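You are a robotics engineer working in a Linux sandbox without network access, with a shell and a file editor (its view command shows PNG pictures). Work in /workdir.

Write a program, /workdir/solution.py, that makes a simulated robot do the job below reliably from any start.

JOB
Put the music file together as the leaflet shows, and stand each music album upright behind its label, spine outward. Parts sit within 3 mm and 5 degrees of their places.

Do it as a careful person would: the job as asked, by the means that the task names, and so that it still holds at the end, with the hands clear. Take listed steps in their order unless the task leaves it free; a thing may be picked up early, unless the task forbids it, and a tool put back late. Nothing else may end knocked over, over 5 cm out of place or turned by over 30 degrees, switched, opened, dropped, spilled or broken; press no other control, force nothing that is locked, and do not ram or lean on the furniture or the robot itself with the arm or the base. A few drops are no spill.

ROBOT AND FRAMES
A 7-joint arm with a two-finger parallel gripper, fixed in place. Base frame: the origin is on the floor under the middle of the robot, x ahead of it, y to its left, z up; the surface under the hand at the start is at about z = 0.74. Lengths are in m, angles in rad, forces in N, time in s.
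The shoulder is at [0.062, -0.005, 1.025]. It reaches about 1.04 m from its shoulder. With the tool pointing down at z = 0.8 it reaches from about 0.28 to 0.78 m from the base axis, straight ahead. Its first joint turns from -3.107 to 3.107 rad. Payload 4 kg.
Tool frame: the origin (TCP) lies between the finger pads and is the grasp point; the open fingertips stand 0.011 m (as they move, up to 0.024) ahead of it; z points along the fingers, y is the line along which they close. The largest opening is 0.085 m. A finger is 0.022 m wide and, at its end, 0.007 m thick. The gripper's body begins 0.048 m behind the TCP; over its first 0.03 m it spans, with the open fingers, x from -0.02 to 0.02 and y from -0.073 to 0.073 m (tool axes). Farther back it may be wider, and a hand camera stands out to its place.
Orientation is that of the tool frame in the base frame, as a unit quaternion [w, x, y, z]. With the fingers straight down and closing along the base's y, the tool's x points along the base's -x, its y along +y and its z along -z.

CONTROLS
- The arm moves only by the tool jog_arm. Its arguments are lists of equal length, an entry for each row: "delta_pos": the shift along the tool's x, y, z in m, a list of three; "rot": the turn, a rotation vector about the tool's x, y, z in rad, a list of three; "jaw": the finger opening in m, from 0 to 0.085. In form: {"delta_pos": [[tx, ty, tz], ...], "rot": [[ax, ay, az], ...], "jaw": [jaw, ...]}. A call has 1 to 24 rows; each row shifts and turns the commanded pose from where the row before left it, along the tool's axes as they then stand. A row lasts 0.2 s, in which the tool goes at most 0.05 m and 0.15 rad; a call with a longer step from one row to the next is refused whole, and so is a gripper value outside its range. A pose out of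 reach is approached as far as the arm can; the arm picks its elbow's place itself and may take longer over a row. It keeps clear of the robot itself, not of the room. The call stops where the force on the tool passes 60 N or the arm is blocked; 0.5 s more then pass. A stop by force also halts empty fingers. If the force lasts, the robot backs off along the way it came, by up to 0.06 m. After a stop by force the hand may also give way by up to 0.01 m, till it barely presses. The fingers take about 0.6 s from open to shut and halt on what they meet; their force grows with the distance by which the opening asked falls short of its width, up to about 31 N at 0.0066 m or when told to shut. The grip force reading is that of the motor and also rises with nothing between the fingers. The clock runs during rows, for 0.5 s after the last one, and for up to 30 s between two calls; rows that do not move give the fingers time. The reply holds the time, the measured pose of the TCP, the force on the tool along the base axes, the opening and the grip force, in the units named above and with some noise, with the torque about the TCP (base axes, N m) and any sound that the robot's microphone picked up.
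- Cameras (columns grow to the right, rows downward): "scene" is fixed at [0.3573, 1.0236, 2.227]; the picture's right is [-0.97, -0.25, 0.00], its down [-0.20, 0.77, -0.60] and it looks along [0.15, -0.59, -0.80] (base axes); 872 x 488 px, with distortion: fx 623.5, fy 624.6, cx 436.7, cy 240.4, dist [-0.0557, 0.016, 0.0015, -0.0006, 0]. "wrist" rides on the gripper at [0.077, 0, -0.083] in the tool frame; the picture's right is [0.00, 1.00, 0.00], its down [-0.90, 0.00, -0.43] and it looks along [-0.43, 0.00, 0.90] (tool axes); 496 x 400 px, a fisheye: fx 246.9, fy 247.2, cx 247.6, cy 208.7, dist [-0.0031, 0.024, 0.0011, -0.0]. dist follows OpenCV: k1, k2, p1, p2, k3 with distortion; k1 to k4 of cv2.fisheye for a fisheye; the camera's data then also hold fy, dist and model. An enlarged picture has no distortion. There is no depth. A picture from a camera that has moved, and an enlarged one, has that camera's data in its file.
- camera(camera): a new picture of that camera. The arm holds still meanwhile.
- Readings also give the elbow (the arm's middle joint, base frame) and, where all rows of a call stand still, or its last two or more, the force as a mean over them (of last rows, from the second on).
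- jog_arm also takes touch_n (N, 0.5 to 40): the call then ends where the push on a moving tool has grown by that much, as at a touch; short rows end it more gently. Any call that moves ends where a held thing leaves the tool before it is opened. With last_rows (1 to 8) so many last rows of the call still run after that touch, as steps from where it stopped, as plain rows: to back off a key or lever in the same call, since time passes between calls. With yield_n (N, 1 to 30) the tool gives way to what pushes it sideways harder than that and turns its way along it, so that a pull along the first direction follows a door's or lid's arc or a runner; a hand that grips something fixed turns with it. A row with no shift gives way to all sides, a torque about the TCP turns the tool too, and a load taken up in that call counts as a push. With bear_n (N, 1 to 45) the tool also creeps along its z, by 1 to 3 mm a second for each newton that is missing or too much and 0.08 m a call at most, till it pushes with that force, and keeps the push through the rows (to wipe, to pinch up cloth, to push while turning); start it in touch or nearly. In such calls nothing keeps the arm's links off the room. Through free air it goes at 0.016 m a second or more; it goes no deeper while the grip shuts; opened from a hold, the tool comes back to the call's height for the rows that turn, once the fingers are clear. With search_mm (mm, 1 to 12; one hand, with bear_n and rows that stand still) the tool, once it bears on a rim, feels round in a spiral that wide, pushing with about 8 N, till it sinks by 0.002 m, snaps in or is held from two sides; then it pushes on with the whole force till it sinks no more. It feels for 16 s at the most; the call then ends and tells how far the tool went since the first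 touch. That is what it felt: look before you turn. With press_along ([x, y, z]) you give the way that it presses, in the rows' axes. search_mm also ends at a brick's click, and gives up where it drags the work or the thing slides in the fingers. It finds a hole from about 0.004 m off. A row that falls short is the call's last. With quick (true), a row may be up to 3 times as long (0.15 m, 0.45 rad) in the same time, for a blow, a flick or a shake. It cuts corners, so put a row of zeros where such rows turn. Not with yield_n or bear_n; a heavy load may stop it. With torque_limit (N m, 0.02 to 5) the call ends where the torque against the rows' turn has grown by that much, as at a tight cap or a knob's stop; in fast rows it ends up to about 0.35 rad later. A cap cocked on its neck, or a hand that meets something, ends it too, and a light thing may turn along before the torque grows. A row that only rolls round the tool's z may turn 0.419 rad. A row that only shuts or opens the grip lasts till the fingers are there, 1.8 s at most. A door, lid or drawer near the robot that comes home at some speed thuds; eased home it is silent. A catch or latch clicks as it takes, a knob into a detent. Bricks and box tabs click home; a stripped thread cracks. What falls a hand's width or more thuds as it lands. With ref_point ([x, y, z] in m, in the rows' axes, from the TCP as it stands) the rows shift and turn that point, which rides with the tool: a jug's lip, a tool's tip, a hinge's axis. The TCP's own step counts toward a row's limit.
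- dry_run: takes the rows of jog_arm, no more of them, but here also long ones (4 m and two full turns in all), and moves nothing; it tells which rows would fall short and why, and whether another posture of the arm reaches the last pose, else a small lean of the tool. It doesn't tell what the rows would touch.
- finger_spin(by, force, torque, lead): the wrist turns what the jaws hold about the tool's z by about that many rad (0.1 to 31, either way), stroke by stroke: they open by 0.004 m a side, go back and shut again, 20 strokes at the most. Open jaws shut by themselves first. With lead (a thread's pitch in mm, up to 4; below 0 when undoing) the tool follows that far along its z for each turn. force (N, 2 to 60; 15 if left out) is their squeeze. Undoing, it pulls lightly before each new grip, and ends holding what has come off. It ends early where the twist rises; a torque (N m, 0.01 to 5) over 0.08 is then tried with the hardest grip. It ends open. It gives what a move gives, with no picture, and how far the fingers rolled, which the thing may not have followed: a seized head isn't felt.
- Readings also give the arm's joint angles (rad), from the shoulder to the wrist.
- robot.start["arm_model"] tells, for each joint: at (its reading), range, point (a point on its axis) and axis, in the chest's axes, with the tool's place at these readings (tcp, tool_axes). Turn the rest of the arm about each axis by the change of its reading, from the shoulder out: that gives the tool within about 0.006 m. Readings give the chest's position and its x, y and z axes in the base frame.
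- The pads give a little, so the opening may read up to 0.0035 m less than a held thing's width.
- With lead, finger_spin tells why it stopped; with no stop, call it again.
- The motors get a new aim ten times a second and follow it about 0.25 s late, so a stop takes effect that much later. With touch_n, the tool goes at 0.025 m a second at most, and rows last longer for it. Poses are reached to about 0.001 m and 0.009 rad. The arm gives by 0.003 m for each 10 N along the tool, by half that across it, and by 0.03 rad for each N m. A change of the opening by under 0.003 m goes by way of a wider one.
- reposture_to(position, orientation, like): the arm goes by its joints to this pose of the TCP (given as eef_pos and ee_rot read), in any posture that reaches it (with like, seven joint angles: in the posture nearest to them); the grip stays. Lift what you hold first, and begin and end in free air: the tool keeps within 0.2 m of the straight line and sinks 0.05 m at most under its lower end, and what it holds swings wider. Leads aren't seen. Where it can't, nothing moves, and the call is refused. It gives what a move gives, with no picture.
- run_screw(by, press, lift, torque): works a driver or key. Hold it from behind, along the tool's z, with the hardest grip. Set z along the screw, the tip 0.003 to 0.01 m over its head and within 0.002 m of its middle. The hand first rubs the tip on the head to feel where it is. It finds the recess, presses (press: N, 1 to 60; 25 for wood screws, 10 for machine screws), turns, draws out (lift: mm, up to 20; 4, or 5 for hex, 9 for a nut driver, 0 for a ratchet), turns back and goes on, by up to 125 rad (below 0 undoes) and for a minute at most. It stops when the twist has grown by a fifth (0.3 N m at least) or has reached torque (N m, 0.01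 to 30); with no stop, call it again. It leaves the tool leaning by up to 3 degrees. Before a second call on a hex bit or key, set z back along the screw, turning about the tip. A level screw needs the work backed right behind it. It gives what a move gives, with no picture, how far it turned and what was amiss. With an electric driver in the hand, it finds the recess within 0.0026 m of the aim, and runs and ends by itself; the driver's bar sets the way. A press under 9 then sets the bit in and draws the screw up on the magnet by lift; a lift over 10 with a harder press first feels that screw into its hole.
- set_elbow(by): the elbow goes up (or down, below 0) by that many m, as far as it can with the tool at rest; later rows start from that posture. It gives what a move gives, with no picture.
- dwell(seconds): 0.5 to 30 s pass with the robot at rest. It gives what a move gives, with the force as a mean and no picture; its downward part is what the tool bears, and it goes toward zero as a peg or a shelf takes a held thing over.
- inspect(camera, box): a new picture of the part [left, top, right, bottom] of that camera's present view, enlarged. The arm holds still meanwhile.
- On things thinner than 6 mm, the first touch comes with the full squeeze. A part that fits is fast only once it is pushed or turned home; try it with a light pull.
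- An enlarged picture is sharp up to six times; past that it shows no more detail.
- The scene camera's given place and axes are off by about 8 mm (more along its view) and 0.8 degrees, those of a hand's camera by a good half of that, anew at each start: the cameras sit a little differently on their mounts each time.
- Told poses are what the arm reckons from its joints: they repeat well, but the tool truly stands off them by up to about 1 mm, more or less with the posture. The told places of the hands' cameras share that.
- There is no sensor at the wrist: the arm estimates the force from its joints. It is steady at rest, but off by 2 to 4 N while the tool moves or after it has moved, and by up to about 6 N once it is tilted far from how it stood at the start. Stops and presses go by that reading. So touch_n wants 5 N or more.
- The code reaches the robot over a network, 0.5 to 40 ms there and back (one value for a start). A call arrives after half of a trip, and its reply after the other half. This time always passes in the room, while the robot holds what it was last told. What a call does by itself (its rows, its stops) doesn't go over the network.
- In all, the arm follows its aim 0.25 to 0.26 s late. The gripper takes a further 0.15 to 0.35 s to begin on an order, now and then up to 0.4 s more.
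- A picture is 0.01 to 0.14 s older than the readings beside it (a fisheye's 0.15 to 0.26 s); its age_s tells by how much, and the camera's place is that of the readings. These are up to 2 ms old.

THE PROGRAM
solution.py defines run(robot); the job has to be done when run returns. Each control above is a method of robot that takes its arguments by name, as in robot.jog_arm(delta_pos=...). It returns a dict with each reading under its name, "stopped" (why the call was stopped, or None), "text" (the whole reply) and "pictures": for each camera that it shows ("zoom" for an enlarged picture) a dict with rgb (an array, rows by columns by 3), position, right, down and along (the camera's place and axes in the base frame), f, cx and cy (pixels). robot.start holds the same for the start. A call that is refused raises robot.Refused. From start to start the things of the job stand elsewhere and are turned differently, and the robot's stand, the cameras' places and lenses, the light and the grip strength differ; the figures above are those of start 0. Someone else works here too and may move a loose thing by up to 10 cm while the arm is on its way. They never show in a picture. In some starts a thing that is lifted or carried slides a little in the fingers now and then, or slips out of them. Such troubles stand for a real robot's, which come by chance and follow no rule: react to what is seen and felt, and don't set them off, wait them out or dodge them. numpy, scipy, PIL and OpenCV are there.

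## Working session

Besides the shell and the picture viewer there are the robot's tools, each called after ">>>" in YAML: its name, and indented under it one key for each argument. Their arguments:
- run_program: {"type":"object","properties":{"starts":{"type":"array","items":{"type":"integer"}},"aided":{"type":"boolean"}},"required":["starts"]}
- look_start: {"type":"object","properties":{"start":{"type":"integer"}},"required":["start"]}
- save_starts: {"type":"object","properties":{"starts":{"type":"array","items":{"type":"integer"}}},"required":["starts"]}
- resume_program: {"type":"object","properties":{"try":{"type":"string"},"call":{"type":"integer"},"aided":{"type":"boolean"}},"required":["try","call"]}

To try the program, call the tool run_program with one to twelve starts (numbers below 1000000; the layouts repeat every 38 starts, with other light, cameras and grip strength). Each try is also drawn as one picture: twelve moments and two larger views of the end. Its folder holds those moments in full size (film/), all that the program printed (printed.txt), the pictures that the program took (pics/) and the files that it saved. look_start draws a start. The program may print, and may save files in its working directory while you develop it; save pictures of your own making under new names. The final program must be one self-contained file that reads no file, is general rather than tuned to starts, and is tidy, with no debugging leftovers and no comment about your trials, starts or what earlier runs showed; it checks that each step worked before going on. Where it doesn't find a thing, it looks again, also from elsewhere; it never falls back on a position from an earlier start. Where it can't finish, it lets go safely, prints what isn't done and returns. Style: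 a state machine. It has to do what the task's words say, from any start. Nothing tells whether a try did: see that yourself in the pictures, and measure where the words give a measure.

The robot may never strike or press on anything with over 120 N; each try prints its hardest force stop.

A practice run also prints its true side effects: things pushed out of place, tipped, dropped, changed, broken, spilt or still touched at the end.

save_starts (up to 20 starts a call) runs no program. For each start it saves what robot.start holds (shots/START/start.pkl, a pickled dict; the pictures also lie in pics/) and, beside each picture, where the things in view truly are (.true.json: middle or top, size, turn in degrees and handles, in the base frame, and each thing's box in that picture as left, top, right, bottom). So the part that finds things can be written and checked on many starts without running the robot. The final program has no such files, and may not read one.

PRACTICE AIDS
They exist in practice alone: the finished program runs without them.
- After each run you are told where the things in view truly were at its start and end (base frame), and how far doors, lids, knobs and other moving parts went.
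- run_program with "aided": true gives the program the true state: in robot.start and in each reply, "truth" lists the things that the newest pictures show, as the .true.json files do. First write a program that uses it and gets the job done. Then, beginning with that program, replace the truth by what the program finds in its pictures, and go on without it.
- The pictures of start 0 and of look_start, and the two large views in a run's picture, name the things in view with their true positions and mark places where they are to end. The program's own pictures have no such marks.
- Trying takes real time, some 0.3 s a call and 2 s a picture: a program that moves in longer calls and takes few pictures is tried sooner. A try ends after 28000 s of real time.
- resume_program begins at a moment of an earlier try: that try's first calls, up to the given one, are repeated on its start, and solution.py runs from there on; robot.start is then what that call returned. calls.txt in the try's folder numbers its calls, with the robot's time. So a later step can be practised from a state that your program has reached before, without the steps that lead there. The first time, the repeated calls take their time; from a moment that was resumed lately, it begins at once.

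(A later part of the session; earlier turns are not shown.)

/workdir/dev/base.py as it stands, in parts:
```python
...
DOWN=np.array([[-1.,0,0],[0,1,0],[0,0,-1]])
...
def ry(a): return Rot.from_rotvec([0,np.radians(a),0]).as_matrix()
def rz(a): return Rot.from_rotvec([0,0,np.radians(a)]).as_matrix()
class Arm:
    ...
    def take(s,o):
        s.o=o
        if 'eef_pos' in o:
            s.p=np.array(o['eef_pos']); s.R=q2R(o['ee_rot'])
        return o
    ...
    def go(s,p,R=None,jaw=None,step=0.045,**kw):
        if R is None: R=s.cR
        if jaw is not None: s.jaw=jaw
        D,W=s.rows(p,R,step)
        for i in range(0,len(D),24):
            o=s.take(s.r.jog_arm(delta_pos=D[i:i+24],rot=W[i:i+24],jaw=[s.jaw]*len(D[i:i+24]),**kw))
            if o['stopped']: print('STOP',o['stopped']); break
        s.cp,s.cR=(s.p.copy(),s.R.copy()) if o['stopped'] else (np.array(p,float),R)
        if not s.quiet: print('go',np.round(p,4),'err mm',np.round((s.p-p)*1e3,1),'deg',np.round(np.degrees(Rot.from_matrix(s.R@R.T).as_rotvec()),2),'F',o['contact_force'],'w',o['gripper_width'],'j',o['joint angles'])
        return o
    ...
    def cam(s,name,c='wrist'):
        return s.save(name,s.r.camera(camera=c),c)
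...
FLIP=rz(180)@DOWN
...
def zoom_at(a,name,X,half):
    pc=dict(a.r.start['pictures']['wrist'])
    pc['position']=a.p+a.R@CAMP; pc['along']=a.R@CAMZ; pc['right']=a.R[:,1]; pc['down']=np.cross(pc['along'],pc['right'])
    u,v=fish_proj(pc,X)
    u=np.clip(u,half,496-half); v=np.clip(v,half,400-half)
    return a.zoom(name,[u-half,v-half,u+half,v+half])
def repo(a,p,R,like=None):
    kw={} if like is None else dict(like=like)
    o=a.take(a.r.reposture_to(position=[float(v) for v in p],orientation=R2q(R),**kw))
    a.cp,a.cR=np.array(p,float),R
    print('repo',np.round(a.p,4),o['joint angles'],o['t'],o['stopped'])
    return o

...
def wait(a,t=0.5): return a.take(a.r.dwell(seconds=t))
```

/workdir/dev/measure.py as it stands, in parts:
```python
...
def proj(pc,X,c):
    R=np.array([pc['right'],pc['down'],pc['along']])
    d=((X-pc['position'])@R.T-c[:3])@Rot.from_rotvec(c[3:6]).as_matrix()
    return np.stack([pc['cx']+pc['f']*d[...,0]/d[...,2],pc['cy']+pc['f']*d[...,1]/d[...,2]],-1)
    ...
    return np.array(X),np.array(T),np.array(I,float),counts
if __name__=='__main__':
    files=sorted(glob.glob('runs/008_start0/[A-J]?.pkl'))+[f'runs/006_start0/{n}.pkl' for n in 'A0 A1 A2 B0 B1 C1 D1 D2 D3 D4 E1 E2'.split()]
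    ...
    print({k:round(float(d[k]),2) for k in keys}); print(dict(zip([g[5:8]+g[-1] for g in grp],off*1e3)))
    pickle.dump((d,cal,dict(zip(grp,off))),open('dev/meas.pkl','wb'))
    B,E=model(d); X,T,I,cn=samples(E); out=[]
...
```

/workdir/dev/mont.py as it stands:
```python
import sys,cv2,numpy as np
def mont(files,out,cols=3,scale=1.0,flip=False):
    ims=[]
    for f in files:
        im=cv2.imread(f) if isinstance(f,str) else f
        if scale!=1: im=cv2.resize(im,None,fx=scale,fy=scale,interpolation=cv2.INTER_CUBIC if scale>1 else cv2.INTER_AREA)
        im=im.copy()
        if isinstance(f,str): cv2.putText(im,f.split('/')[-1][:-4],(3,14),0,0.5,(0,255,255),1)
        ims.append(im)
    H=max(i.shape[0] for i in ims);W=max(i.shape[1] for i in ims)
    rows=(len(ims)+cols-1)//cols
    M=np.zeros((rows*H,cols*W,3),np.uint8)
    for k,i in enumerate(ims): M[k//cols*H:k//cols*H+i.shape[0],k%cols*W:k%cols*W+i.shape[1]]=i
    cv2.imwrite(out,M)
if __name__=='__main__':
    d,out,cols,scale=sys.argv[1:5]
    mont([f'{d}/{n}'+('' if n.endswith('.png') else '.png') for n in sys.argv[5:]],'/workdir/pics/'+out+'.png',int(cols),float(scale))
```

View /workdir/pics/m1.png

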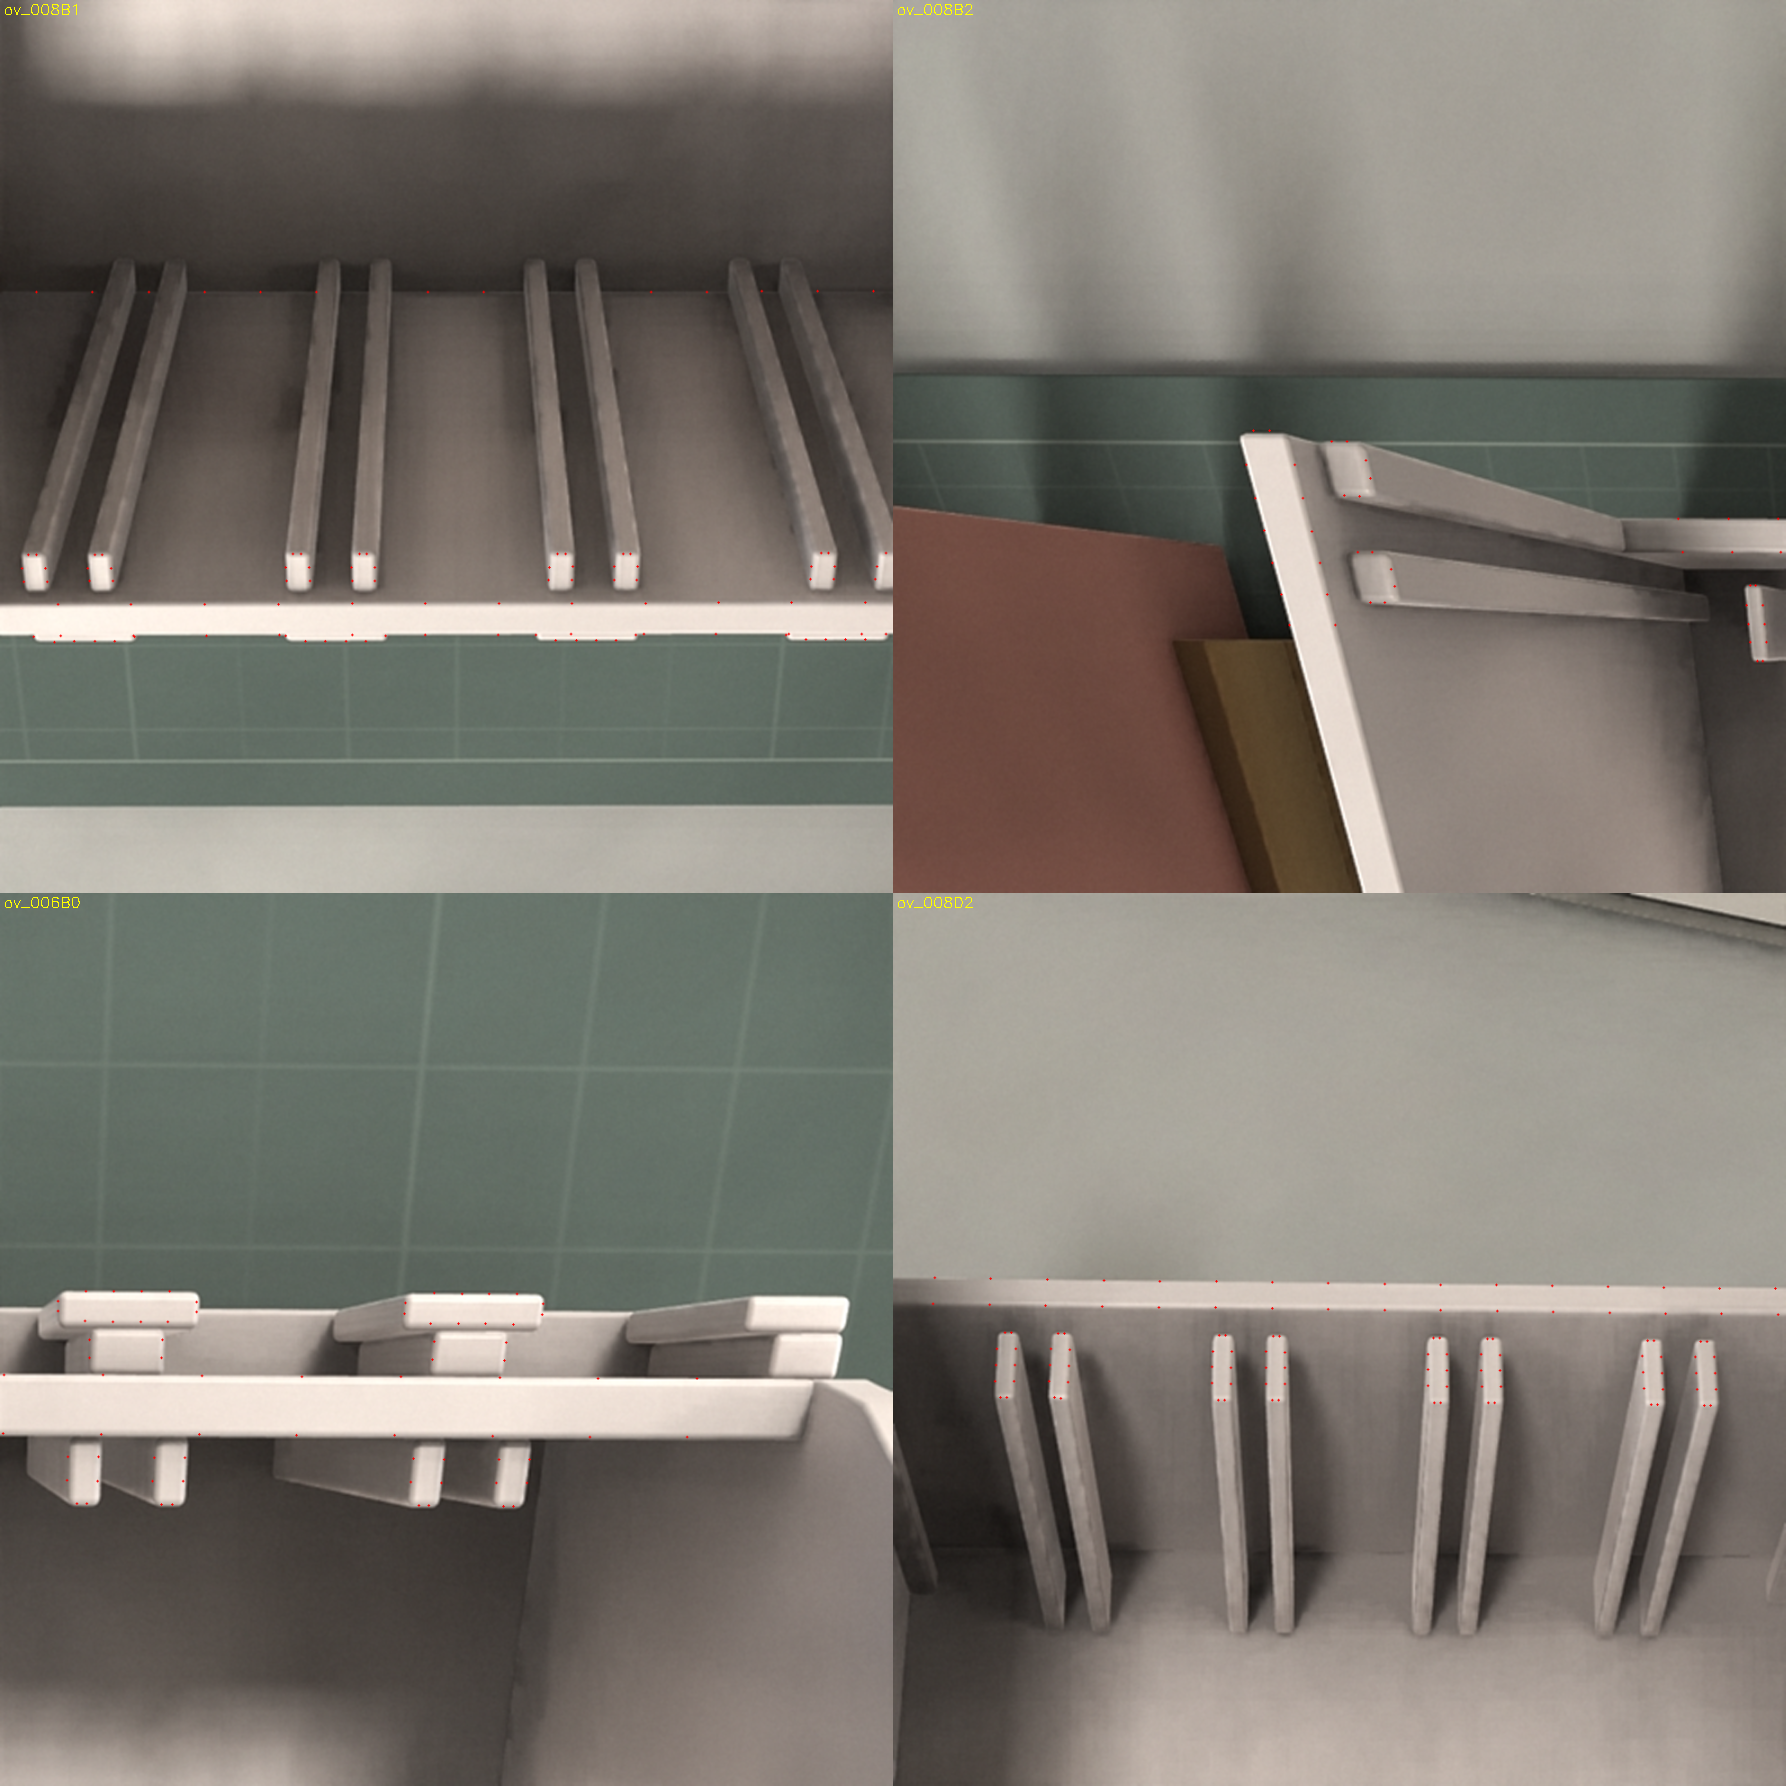

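```bash
cd /workdir; python3 - <<'E'
s=open('dev/base.py').read()
s=s.replace("if o['stopped'] else (np.array(p,float),R)","if o['stopped'] or np.linalg.norm(s.p-p)>0.008 else (np.array(p,float),R)")
s+='''
def tr(a,name,near=None):
    L=[t for t in a.o['truth'] if t['name']==name]
    if near is None: return L
    return min(L,key=lambda t:np.linalg.norm(np.array(t['centre'])-near))
def grip(a,w,n=1):
    a.jaw=w
    o=a.take(a.r.jog_arm(delta_pos=[[0,0,0]]*n,rot=[[0,0,0]]*n,jaw=[w]*n))
    print('grip',w,o['gripper_width'],o['grip_force'],o['contact_force'],o['t'])
    return o
def dry(a,p,R):
    d=a.cR.T@(np.array(p)-a.cp); rv=Rot.from_matrix(a.cR.T@R).as_rotvec()
    return a.r.dry_run(delta_pos=[d.tolist()],rot=[rv.tolist()],jaw=[a.jaw])
'''
open('dev/base.py','w').write(s)
E
cat dev/base.py - > solution.py <<'E'
def run(robot):
    np.set_printoptions(precision=4,suppress=True,linewidth=200)
    a=Arm(robot)
    a.go([0.5,0.0,1.1],DOWN)
    repo(a,[0.55,0,1.1],FLIP,[0,0.3,0,1.4,0,1.4,0])
    for x in (0.70,0.72,0.73,0.74,0.75,0.76):
        o=dry(a,[x,0,1.0],FLIP); print(x,o)
    def view(n,p,R,T):
        a.go(p,R); wait(a)
        for k,(X,h) in enumerate(T): zoom_at(a,f'{n}{k}',X,h)
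    a.go([0.58,0,1.0],FLIP,jaw=0)
    a.go([0.62,0.06,0.95]); a.go([0.62,0.055,0.84])
    for i in range(8):
        o=a.go([0.62,0.065+0.002*i,0.84]); 
        if abs(o['contact_force'][1])>14: break
    a.go([0.62,0.05,0.84]); a.go([0.62,0.0,1.0],jaw=0.085)
    a.cam('x'); print(tr(a,'music file'))
    view('A',[0.62,0.13,0.97],rz(-90)@FLIP@ry(0),[([0.635,0.18,0.81],110)])
    view('B',[0.62,0.11,0.95],rz(90)@ry(-30)@FLIP,[([0.635,0.2,0.81],150)])
    view('C',[0.62,0.14,0.96],rz(-90)@FLIP,[([0.635,0.18,0.81],120)])
    view('D',[0.62,-0.14,0.97],rz(-90)@FLIP,[([0.62,-0.08,0.81],120)])
    a.go([0.5,0.1,1.05],FLIP)
    view('E',[0.55,0.25,1.0],FLIP,[([0.635,0.26,0.8],130),([0.47,0.26,0.78],110)])
    view('F',[0.42,0.26,0.9],ry(-45)@FLIP,[([0.635,0.26,0.8],110),([0.47,0.26,0.78],150)])
    a.go([0.5,0.0,1.05],FLIP)
    view('G',[0.42,-0.26,0.95],ry(-45)@FLIP,[([0.605,-0.26,0.8],140)])
    view('H',[0.55,-0.26,1.05],FLIP,[([0.605,-0.26,0.8],140)])
    a.go([0.605,-0.265,0.95],FLIP,jaw=0.035); a.go([0.605,-0.265,0.901]); wait(a,1)
    print(a.o['text'])
    grip(a,0.0); wait(a,1); print(a.o['text'])
    a.go([0.605,-0.265,0.93]);wait(a,1); print(a.o['text']); print(tr(a,'music album',a.p))
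    a.cam('I0');print(tr(a,'music album',a.p))
    a.go([0.605,-0.265,0.9]);grip(a,0.035)
    a.go([0.515,-0.265,0.901]);grip(a,0.0)
    a.go([0.515,-0.265,0.93]);wait(a,1); print(a.o['text']); print(tr(a,'music album',a.p))
    wait(a,5); print(tr(a,'music album',a.p))
    a.cam('I1');print(tr(a,'music album',a.p))
    a.go([0.515,-0.265,0.905]);grip(a,0.035)
E
```

```text
(no output)
```

>>> run_program:
  starts: [0]
  aided: true

```text
start 0: the program ran to its end; ended at 88 s after 68 calls; force stops 2, the hardest at 67 N; side effects: none; picture: runs/009_start0/film.png
truly, at the start (base frame, m): mirror panel middle [0.635, 0.338, 0.833], turned 0.0 degrees; file divider middle [0.635, 0.299, 0.815], turned -90.0 degrees; file divider middle [0.635, 0.259, 0.815], turned -90.0 degrees; file divider middle [0.635, 0.219, 0.815], turned -90.0 degrees; file divider middle [0.635, 0.179, 0.815], turned -90.0 degrees; file label middle [0.47, 0.212, 0.784], turned -90.0 degrees; music album middle [0.605, -0.265, 0.827], turned -90.0 degrees; file label middle [0.47, 0.356, 0.784], turned -90.0 degrees; music album middle [0.605, -0.357, 0.827], turned -90.0 degrees; file label middle [0.47, 0.164, 0.784], turned -90.0 degrees; music album middle [0.605, -0.219, 0.827], turned -90.0 degrees; file label middle [0.47, 0.308, 0.784], turned -90.0 degrees; music album middle [0.605, -0.311, 0.827], turned -90.0 degrees; file label middle [0.47, 0.26, 0.784], turned -90.0 degrees; music album middle [0.605, -0.173, 0.827], turned -90.0 degrees; music file middle [0.624, 0.0, 0.818], turned -90.0 degrees
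truly, at the end (base frame, m): mirror panel middle [0.635, 0.338, 0.833], turned 0.0 degrees; file divider middle [0.635, 0.299, 0.815], turned -90.0 degrees; file divider middle [0.635, 0.259, 0.815], turned -90.0 degrees; file divider middle [0.635, 0.219, 0.815], turned -90.0 degrees; file divider middle [0.635, 0.179, 0.815], turned -90.0 degrees; file label middle [0.47, 0.212, 0.784], turned -90.0 degrees; music album middle [0.604, -0.264, 0.827], turned -90.0 degrees; file label middle [0.47, 0.356, 0.784], turned -90.0 degrees; music album middle [0.605, -0.357, 0.827], turned -90.0 degrees; file label middle [0.47, 0.164, 0.784], turned -90.0 degrees; music album middle [0.605, -0.219, 0.827], turned -90.0 degrees; file label middle [0.47, 0.308, 0.784], turned -90.0 degrees; music album middle [0.605, -0.311, 0.827], turned -90.0 degrees; file label middle [0.47, 0.26, 0.784], turned -90.0 degrees; music album middle [0.605, -0.173, 0.827], turned -90.0 degrees; book block middle [0.605, -0.265, 0.772], turned -90.0 degrees
.1  0.9 -3.3] deg [-0.23  0.57  0.23] F [0.4, -1.2, -2.5] w 0.014 j [-0.391, 0.801, 0.136, 1.033, -0.094, 1.319, 0.513]
t: 73.4
eef_pos: [0.604, -0.2641, 0.927]
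ee_rot: [0.001, 1.0, 0.002, -0.004]
contact_force: [0.4, -1.1, -3.0]
mean force: [0.41, -1.26, -2.81]
moment: [0.17, 0.15, -0.04]
gripper_width: 0.014
grip_force: 30.4
joint angles: [-0.391, 0.801, 0.136, 1.031, -0.094, 1.319, 0.513]
elbow: [0.3381, -0.1201, 1.3171]
chest position: [-0.0, 0.0001, 1.0248]
chest axes: [[1.0, 0.0, -0.0001], [0.0, 1.0, 0.0], [0.0001, 0.0, 1.0]]
stops so far: 4, the hardest at 67 N
{'name': 'music album', 'centre': [0.606, -0.264, 0.856], 'size': [0.014, 0.148, 0.21], 'yaw': -90.0, 'tilt': 90, 'foot_top_z': [0.782, 0.93]}
{'name': 'music album', 'centre': [0.606, -0.264, 0.856], 'size': [0.014, 0.148, 0.21], 'yaw': -90.0, 'tilt': 90, 'foot_top_z': [0.782, 0.93]}
go [ 0.605 -0.265  0.9  ] err mm [-1.2  0.5 -1.5] deg [-0.23  0.46  0.23] F [0.9, -0.7, -1.0] w 0.014 j [-0.391, 0.824, 0.133, 1.08, -0.096, 1.246, 0.517]
grip 0.035 0.0356 0.0 [-0.8, -0.4, -0.1] 75.7
go [ 0.515 -0.265  0.901] err mm [-2.1  0.5 -2.2] deg [0.23 0.34 0.34] F [-0.7, -0.3, -0.4] w 0.0356 j [-0.457, 0.642, 0.124, 1.44, -0.084, 1.072, 0.602]
grip 0.0 0.014 30.5 [-0.3, 0.4, -0.8] 78.2
go [ 0.515 -0.265  0.93 ] err mm [-1.3  0.9 -2.1] deg [-0.11  1.03  0.11] F [-0.6, -1.0, -4.9] w 0.014 j [-0.447, 0.616, 0.131, 1.388, -0.072, 1.157, 0.586]
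t: 80.4
eef_pos: [0.5135, -0.2644, 0.9278]
ee_rot: [-0.002, 1.0, 0.0, -0.004]
contact_force: [-0.7, -0.5, -5.2]
mean force: [-0.71, -0.62, -5.21]
moment: [0.01, 0.25, -0.12]
gripper_width: 0.014
grip_force: 30.6
joint angles: [-0.454, 0.613, 0.129, 1.395, -0.079, 1.15, 0.593]
elbow: [0.2761, -0.111, 1.3693]
chest position: [-0.0, 0.0001, 1.0248]
chest axes: [[1.0, 0.0, -0.0001], [0.0, 1.0, 0.0], [0.0001, 0.0, 1.0]]
stops so far: 4, the hardest at 67 N
{'name': 'music album', 'centre': [0.605, -0.264, 0.855], 'size': [0.014, 0.148, 0.21], 'yaw': -90.0, 'tilt': 91, 'foot_top_z': [0.78, 0.931]}
{'name': 'music album', 'centre': [0.605, -0.264, 0.855], 'size': [0.014, 0.148, 0.21], 'yaw': -90.0, 'tilt': 91, 'foot_top_z': [0.78, 0.931]}
{'name': 'music album', 'centre': [0.605, -0.264, 0.855], 'size': [0.014, 0.148, 0.21], 'yaw': -90.0, 'tilt': 91, 'foot_top_z': [0.78, 0.931]}
go [ 0.515 -0.265  0.905] err mm [-1.5  0.3 -2.7] deg [0.11 0.46 0.11] F [0.3, -1.3, -3.4] w 0.014 j [-0.456, 0.641, 0.126, 1.431, -0.082, 1.084, 0.595]
grip 0.035 0.0356 0.1 [-1.3, -1.2, -0.3] 87.9
```

```bash
cd /workdir; head -48 runs/009_start0/printed.txt | cut -c1-520; python3 dev/mont.py runs/009_start0 m1 4 0.9 A0 B0 C0 D0 E0 E1 F0 F1 G0 H0 I0 I1
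```

```text
go [0.5 0.  1.1] err mm [ 0.3  0.  -0.2] deg [-0.11  0.    0.  ] F [0.0, -1.2, -2.2] w 0.0853 j [0.485, 0.344, 0.724, 1.339, -0.223, 1.543, -2.925]
repo [ 0.55   -0.0001  1.0997] [0.108, 0.429, 0.187, 1.14, -0.073, 1.58, 0.058] 10.6 None
0.7 {'stopped': None, 'text': 'every row is in reach', 'every row is in reach': '', 'truth': [{'name': 'mirror panel', 'centre': [0.635, 0.338, 0.833], 'size': [0.155, 0.004, 0.16], 'yaw': 0.0, 'tilt': 1, 'foot_top_z': [0.753, 0.913]}, {'name': 'file divider', 'centre': [0.635, 0.299, 0.815], 'size': [0.004, 0.157, 0.125], 'yaw': -90.0, 'tilt': 1, 'foot_top_z': [0.753, 0.878]}, {'name': 'file divider', 'centre': [0.635, 0.259, 0.815], 'size': [0.004, 0.157, 0.125], 'yaw': -90.0, 'tilt': 1, 'foot_top_z': [0.753, 0.8
0.72 {'stopped': None, 'text': 'every row is in reach', 'every row is in reach': '', 'truth': [{'name': 'mirror panel', 'centre': [0.635, 0.338, 0.833], 'size': [0.155, 0.004, 0.16], 'yaw': 0.0, 'tilt': 1, 'foot_top_z': [0.753, 0.913]}, {'name': 'file divider', 'centre': [0.635, 0.299, 0.815], 'size': [0.004, 0.157, 0.125], 'yaw': -90.0, 'tilt': 1, 'foot_top_z': [0.753, 0.878]}, {'name': 'file divider', 'centre': [0.635, 0.259, 0.815], 'size': [0.004, 0.157, 0.125], 'yaw': -90.0, 'tilt': 1, 'foot_top_z': [0.753, 0.
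0.73 {'stopped': None, 'text': 'every row is in reach', 'every row is in reach': '', 'truth': [{'name': 'mirror panel', 'centre': [0.635, 0.338, 0.833], 'size': [0.155, 0.004, 0.16], 'yaw': 0.0, 'tilt': 1, 'foot_top_z': [0.753, 0.913]}, {'name': 'file divider', 'centre': [0.635, 0.299, 0.815], 'size': [0.004, 0.157, 0.125], 'yaw': -90.0, 'tilt': 1, 'foot_top_z': [0.753, 0.878]}, {'name': 'file divider', 'centre': [0.635, 0.259, 0.815], 'size': [0.004, 0.157, 0.125], 'yaw': -90.0, 'tilt': 1, 'foot_top_z': [0.753, 0.
0.74 {'stopped': None, 'text': 'every row is in reach', 'every row is in reach': '', 'truth': [{'name': 'mirror panel', 'centre': [0.635, 0.338, 0.833], 'size': [0.155, 0.004, 0.16], 'yaw': 0.0, 'tilt': 1, 'foot_top_z': [0.753, 0.913]}, {'name': 'file divider', 'centre': [0.635, 0.299, 0.815], 'size': [0.004, 0.157, 0.125], 'yaw': -90.0, 'tilt': 1, 'foot_top_z': [0.753, 0.878]}, {'name': 'file divider', 'centre': [0.635, 0.259, 0.815], 'size': [0.004, 0.157, 0.125], 'yaw': -90.0, 'tilt': 1, 'foot_top_z': [0.753, 0.
0.75 {'stopped': None, 'text': 'would fall short: row 1 (row 1: joint 4 at its end (1 is at the shoulder); short by 0.016 m and 0.0 rad; no clear posture reaches the last pose from here; it does with the tool turned by [0.0, -0.262, 0.0] rad about the base axes)', 'would fall short': 'row 1 (row 1: joint 4 at its end (1 is at the shoulder); short by 0.016 m and 0.0 rad; no clear posture reaches the last pose from here; it does with the tool turned by [0.0, -0.262, 0.0] rad about the base axes)', 'truth': [{'name': 
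0.76 {'stopped': None, 'text': 'would fall short: row 1 (row 1: joint 4 at its end (1 is at the shoulder); short by 0.03 m and 0.0 rad; no clear posture reaches the last pose from here; it does with the tool turned by [0.0, -0.262, 0.0] rad about the base axes)', 'would fall short': 'row 1 (row 1: joint 4 at its end (1 is at the shoulder); short by 0.03 m and 0.0 rad; no clear posture reaches the last pose from here; it does with the tool turned by [0.0, -0.262, 0.0] rad about the base axes)', 'truth': [{'name': 'm
go [0.58 0.   1.  ] err mm [ 0.2 -0.1  0.2] deg [-0.23 -0.11  0.  ] F [-0.9, -0.8, -0.7] w 0.0 j [0.099, 0.534, 0.175, 1.288, -0.087, 1.323, 0.072]
go [0.62 0.06 0.95] err mm [0.5 0.4 0.1] deg [-0.11  0.11  0.  ] F [-0.8, -0.4, -0.4] w 0.0 j [0.188, 0.677, 0.159, 1.197, -0.101, 1.276, -0.035]
go [0.62  0.055 0.84 ] err mm [ 2.6  0.7 26.3] deg [ 1.49 -2.06  0.46] F [-14.2, -1.0, 40.3] w 0.0 j [0.168, 0.742, 0.152, 1.37, -0.15, 1.004, 0.028]
STOP stopped in row 1: the force on the tool passed its limit at 66 N (the readings are from after the stop); the commanded pose is now the measured one
go [0.62  0.065 0.84 ] err mm [ 4.4 -5.3 25. ] deg [ 1.61 -1.49  0.35] F [-3.3, -4.1, 2.9] w 0.0 j [0.15, 0.726, 0.129, 1.403, -0.166, 0.956, 0.049]
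go [0.62  0.067 0.84 ] err mm [ 6.2  6.1 21.4] deg [ 0.81 -1.95  0.32] F [-5.5, 1.6, 31.8] w 0.0004 j [0.159, 0.719, 0.115, 1.436, -0.178, 0.897, 0.051]
STOP stopped in row 1: the arm was blocked (hand on something outside); the commanded pose is now the measured one
go [0.62  0.069 0.84 ] err mm [ 6.9  4.2 21.1] deg [ 2.42 -1.83  0.28] F [-3.5, -2.8, 3.9] w 0.0 j [0.119, 0.702, 0.079, 1.482, -0.206, 0.838, 0.093]
go [0.62  0.071 0.84 ] err mm [ 7.5  2.7 20.1] deg [ 0.36 -1.15  0.07] F [-0.5, 1.2, 27.7] w 0.0004 j [0.11, 0.695, 0.07, 1.504, -0.213, 0.801, 0.103]
STOP stopped in row 1: the arm was blocked (hand on something outside); the commanded pose is now the measured one
go [0.62  0.073 0.84 ] err mm [ 7.8  1.4 19.4] deg [ 1.74 -0.66 -0.03] F [-2.2, -3.3, 4.0] w 0.0 j [0.075, 0.689, 0.038, 1.52, -0.236, 0.778, 0.131]
go [0.62  0.075 0.84 ] err mm [ 8.5  1.9 18.6] deg [ 0.6  -1.13 -0.15] F [4.0, 0.9, 25.3] w 0.0008 j [0.07, 0.682, 0.028, 1.545, -0.246, 0.742, 0.141]
go [0.62  0.077 0.84 ] err mm [ 8.6  1.6 17.8] deg [ 1.07 -0.79 -0.19] F [11.2, 1.8, 49.0] w 0.0015 j [0.051, 0.679, 0.007, 1.564, -0.264, 0.714, 0.157]
STOP stopped in row 1: the force on the tool passed its limit at 67 N (the readings are from after the stop); the commanded pose is now the measured one
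go [0.62  0.079 0.84 ] err mm [13.7 -1.  26.1] deg [ 0.96 -1.22 -0.36] F [1.9, -5.1, 0.7] w 0.0028 j [0.03, 0.667, -0.01, 1.566, -0.272, 0.703, 0.166]
go [0.62 0.05 0.84] err mm [-2.1  0.  -3.3] deg [-0.13  0.44  0.14] F [-1.6, 0.1, 0.4] w 0.0 j [-0.044, 0.688, -0.04, 1.642, -0.288, 0.625, 0.25]
go [0.62 0.   1.  ] err mm [-1.  -0.4 -3.1] deg [-0.01  0.22  0.14] F [0.0, -0.1, -0.7] w 0.0853 j [-0.126, 0.497, -0.007, 1.4, -0.243, 1.068, 0.232]
[{'name': 'music file', 'centre': [0.613, 0.022, 0.818], 'size': [0.166, 0.18, 0.142], 'yaw': -102.0, 'tilt': 0, 'foot_top_z': [0.747, 0.888]}]
go [0.62 0.13 0.97] err mm [-1.7  0.1 -3.8] deg [-0.16  0.32 -0.16] F [0.1, -0.9, 0.1] w 0.0853 j [0.435, 0.71, 0.424, 1.121, -0.274, 1.37, -1.62]
go [0.62 0.11 0.95] err mm [-1.1 -0.3 -2.9] deg [0.18 0.49 0.05] F [1.0, -0.1, 0.2] w 0.0853 j [-0.391, 0.803, -0.614, 1.257, -0.108, 1.159, 1.55]
go [0.62 0.14 0.96] err mm [-1.6 -0.4 -3.2] deg [-0.    0.32 -0.  ] F [-0.5, -0.5, 0.2] w 0.0853 j [0.449, 0.724, 0.426, 1.127, -0.284, 1.353, -1.627]
go [ 0.62 -0.14  0.97] err mm [-1.  -0.8 -3.7] deg [0.16 0.49 0.16] F [0.3, 0.2, -0.6] w 0.0853 j [-0.031, 0.724, 0.457, 1.103, -0.302, 1.386, -1.122]
go [0.5  0.1  1.05] err mm [-1.6  0.5 -1.4] deg [0.   0.34 0.34] F [-0.7, -0.8, -1.3] w 0.0853 j [0.267, 0.347, 0.066, 1.424, -0.024, 1.377, -0.195]
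go [0.55 0.25 1.  ] err mm [-0.4  0.3 -2.8] deg [-0.23  0.46  0.  ] F [-0.3, -0.4, -1.4] w 0.0853 j [0.487, 0.62, 0.033, 1.147, -0.021, 1.386, -0.456]
go [0.42 0.26 0.9 ] err mm [-1.9 -0.3 -1.3] deg [0.21 0.69 0.09] F [-0.8, -0.4, -0.6] w 0.0853 j [1.885, 0.677, 1.18, 2.344, 0.66, -0.012, -1.628]
go [0.5  0.   1.05] err mm [-0.5  0.9 -0.9] deg [0.34 0.46 0.11] F [0.1, -0.4, -0.7] w 0.0853 j [0.141, 0.323, 0.209, 1.463, -0.075, 1.372, 0.075]
go [ 0.42 -0.26  0.95] err mm [-1.2  0.7 -1.5] deg [0.17 0.48 0.19] F [-0.8, -0.7, -0.7] w 0.0853 j [-1.325, 0.305, -0.305, 2.246, -1.314, 0.588, 2.192]
go [ 0.55 -0.26  1.05] err mm [-0.3  0.1 -2.5] deg [0.   0.34 0.11] F [-0.6, 0.3, 0.2] w 0.0853 j [-0.417, 0.611, 0.15, 1.0, -0.084, 1.539, 0.546]
go [ 0.605 -0.265  0.95 ] err mm [-1.2  1.1 -3. ] deg [-0.11  0.46  0.23] F [-0.6, -1.2, -1.2] w 0.0349 j [-0.391, 0.789, 0.141, 0.993, -0.096, 1.372, 0.513]
go [ 0.605 -0.265  0.901] err mm [-2.   0.4 -3.1] deg [-0.11  0.57  0.23] F [0.2, 0.3, -0.6] w 0.0349 j [-0.391, 0.824, 0.134, 1.084, -0.098, 1.246, 0.518]
t: 68.3
eef_pos: [0.6032, -0.2648, 0.8983]
ee_rot: [0.001, 1.0, 0.002, -0.004]
contact_force: [0.0, 0.0, -0.6]
mean force: [0.26, 0.14, -0.57]
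moment: [0.09, 0.17, -0.07]
gripper_width: 0.0349
grip_force: 0.1
joint angles: [-0.391, 0.822, 0.134, 1.086, -0.098, 1.244, 0.518]
elbow: [0.344, -0.1231, 1.31]
```

View /workdir/pics/m1.png

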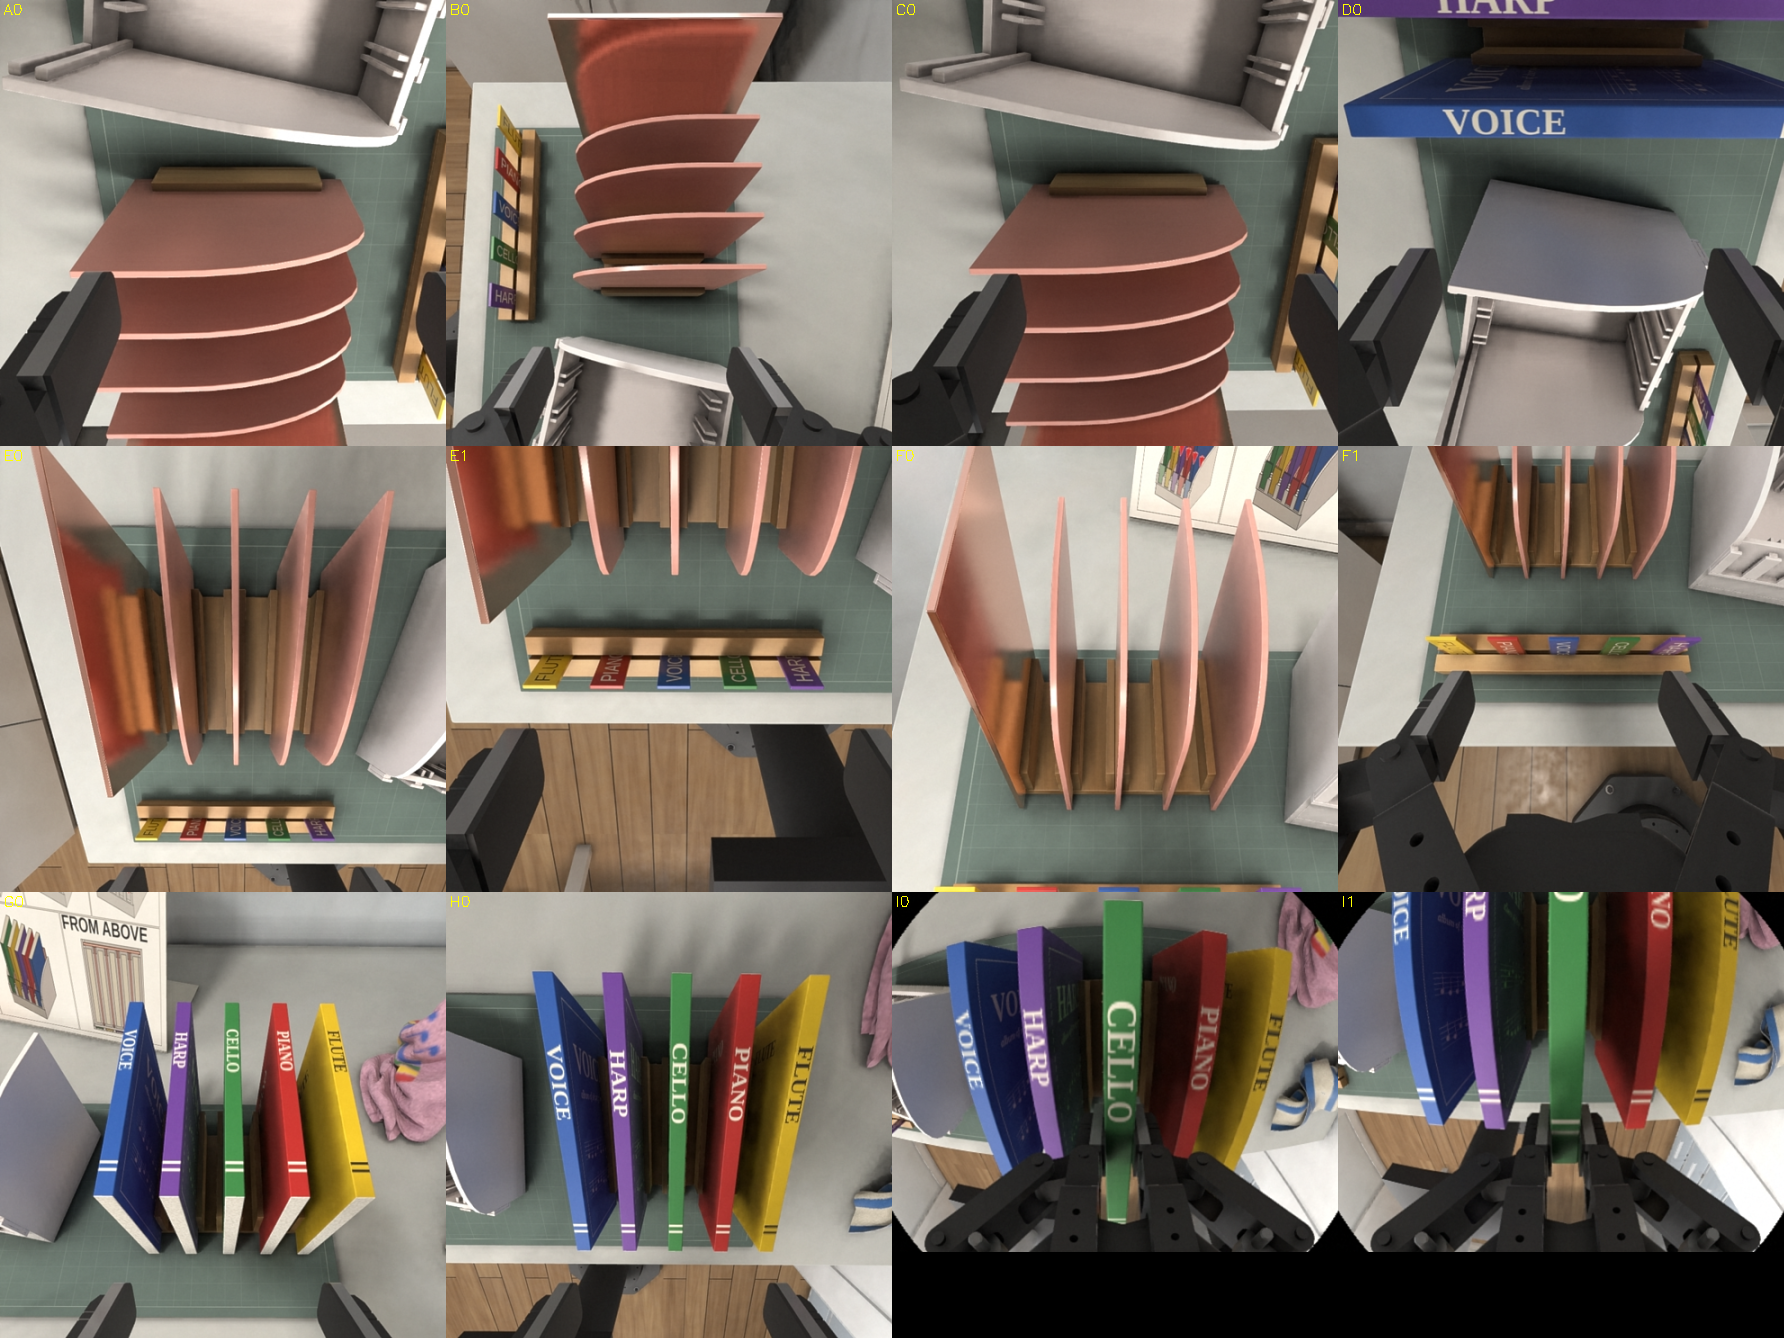

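```bash
cd /workdir; cat > dev/ortho.py <<'E'
import pickle,numpy as np,cv2,sys
sys.path.insert(0,'dev')
from measure import proj
from mont import mont
d,cal,off=pickle.load(open('dev/meas.pkl','rb'))
def ortho(f,O,U,V,ur,vr,sc=4,grid=10):
    pc=pickle.load(open(f,'rb'))['pic']
    u=np.arange(ur[0],ur[1],1/sc);v=np.arange(vr[1],vr[0],-1/sc)
    X=np.array(O)+u[None,:,None]*np.array(U)*1e-3+v[:,None,None]*np.array(V)*1e-3
    uv=proj(pc,X,cal).astype(np.float32)
    im=cv2.remap(np.ascontiguousarray(pc['rgb'][...,::-1]),uv[...,0],uv[...,1],cv2.INTER_CUBIC)
    for a in range(int(np.ceil(ur[0]/grid)*grid),ur[1],grid):
        for b in range(int(np.ceil(vr[0]/grid)*grid),vr[1],grid):
            cv2.circle(im,(int((a-ur[0])*sc),int((vr[1]-b)*sc)),1,(0,255,255),-1)
        if a%(2*grid)==0: cv2.putText(im,str(a),(int((a-ur[0])*sc)-8,im.shape[0]-3),0,0.35,(0,255,255),1)
    for b in range(int(np.ceil(vr[0]/grid)*grid),vr[1],grid): cv2.putText(im,str(b),(0,int((vr[1]-b)*sc)+4),0,0.35,(0,255,255),1)
    return im
if __name__=='__main__':
    a=ortho('runs/009_start0/A0.pkl',[0.635,0.1765,0.753],[1,0,0],[0,0,1],(-100,100),(-10,140))
    b=ortho('runs/006_start0/N0.pkl',[0.624,-0.083,0.747],[1,0,0],[0,0,1],(-100,100),(-5,150))
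    c=ortho('runs/006_start0/C1.pkl',[0.534,0,0.747],[0,1,0],[0,0,1],(0,100),(-5,100),6)
    e=ortho('runs/009_start0/F0.pkl',[0.585,0.26,0.747],[0,1,0],[0,0,1],(-100,100),(-10,100))
    mont([a,b,c,e],'pics/m1.png',2)
E
python3 dev/ortho.py
```

```text
(no output)
```

View /workdir/pics/m1.png

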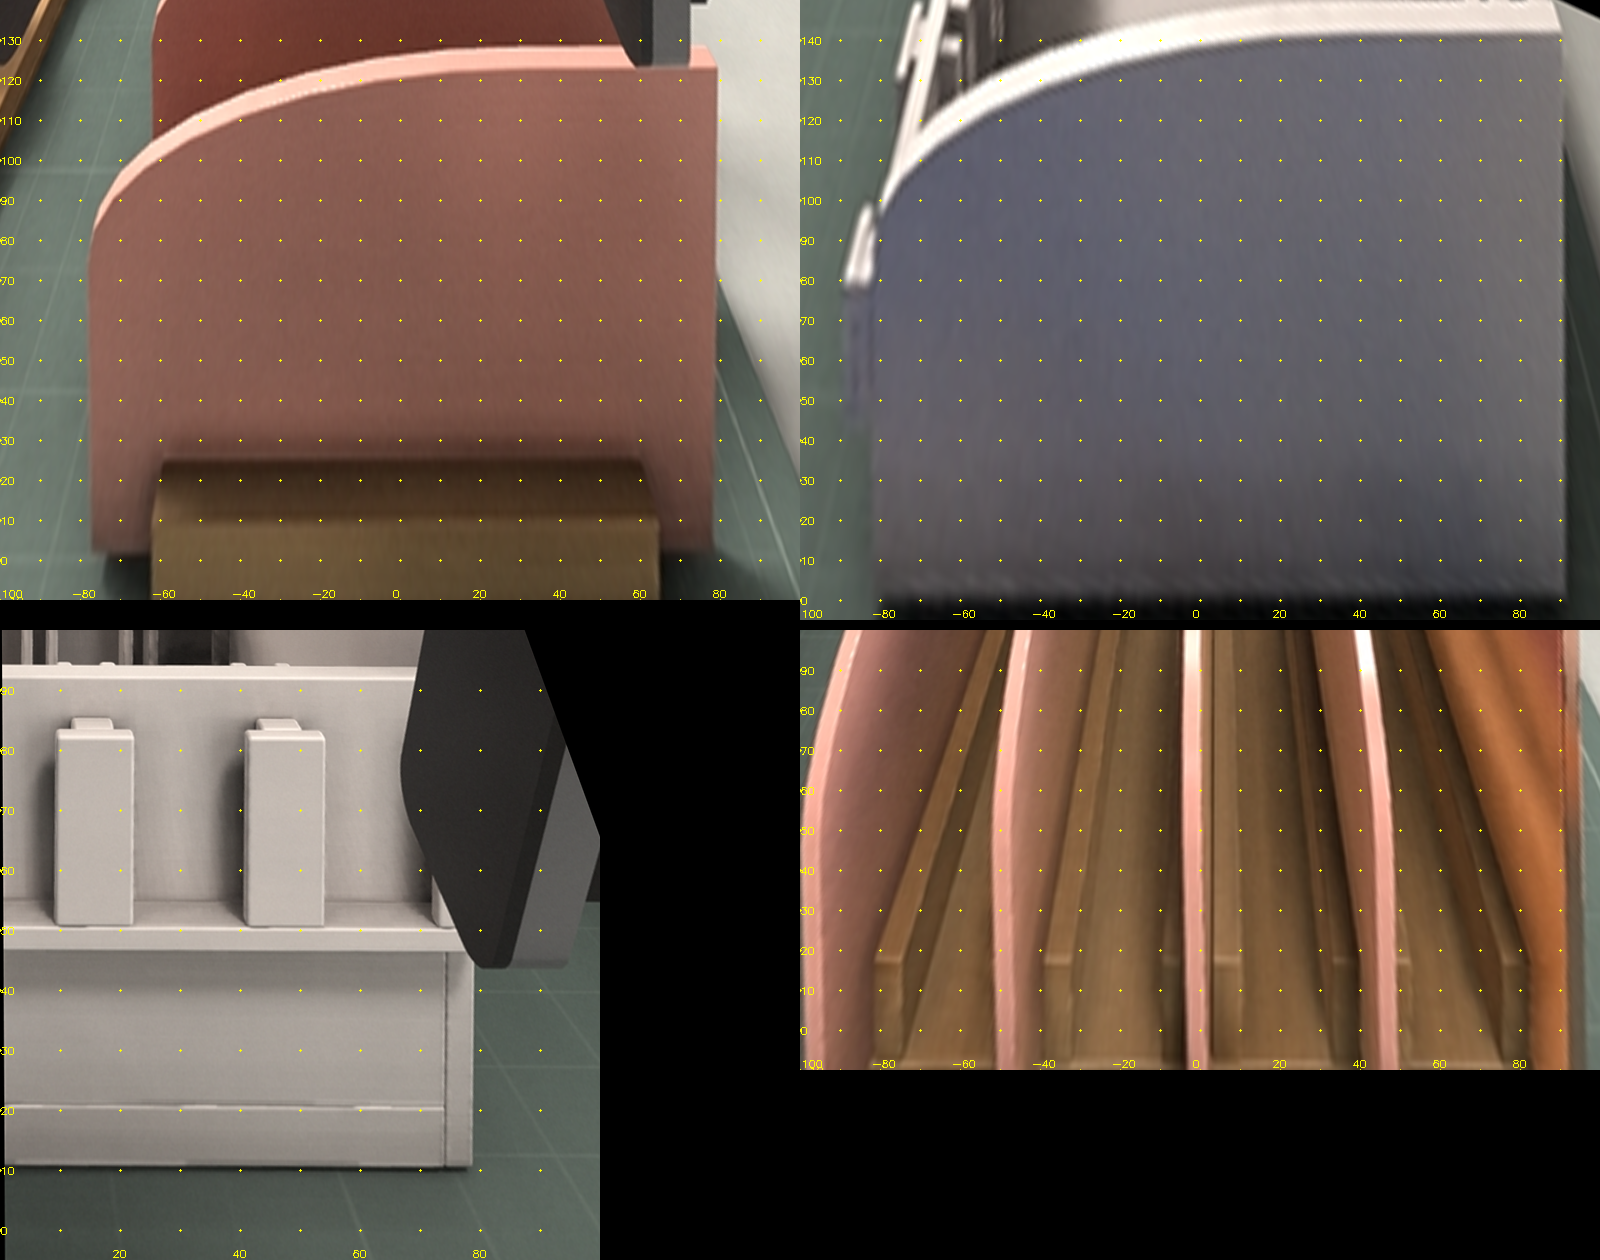

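```bash
cd /workdir; cat > /tmp/f.py <<'E'
import sys; sys.path.insert(0,'dev')
from ortho import *
from base import *
f='runs/007_start0/shutz.pkl'; D=pickle.load(open(f,'rb')); pc=D['pic']
Rc=np.array([pc['right'],pc['down'],pc['along']]).T
print(D['R'].T@Rc, D['R'].T@(pc['position']-D['p']))
R=D['R'];p=D['p']
a=ortho(f,p+R[:,0]*0.011,R[:,1],R[:,2],(-40,40),(-45,30),10,5)
b=ortho(f,p+R[:,0]*0.0135,R[:,1],R[:,2],(-40,40),(-45,30),10,5)
mont([a,b],'pics/m1.png',2)
E
python3 /tmp/f.py
```

```text
[[-0.   -0.9  -0.44]
 [ 1.   -0.    0.  ]
 [-0.   -0.44  0.9 ]] [ 0.08 -0.   -0.08]
```

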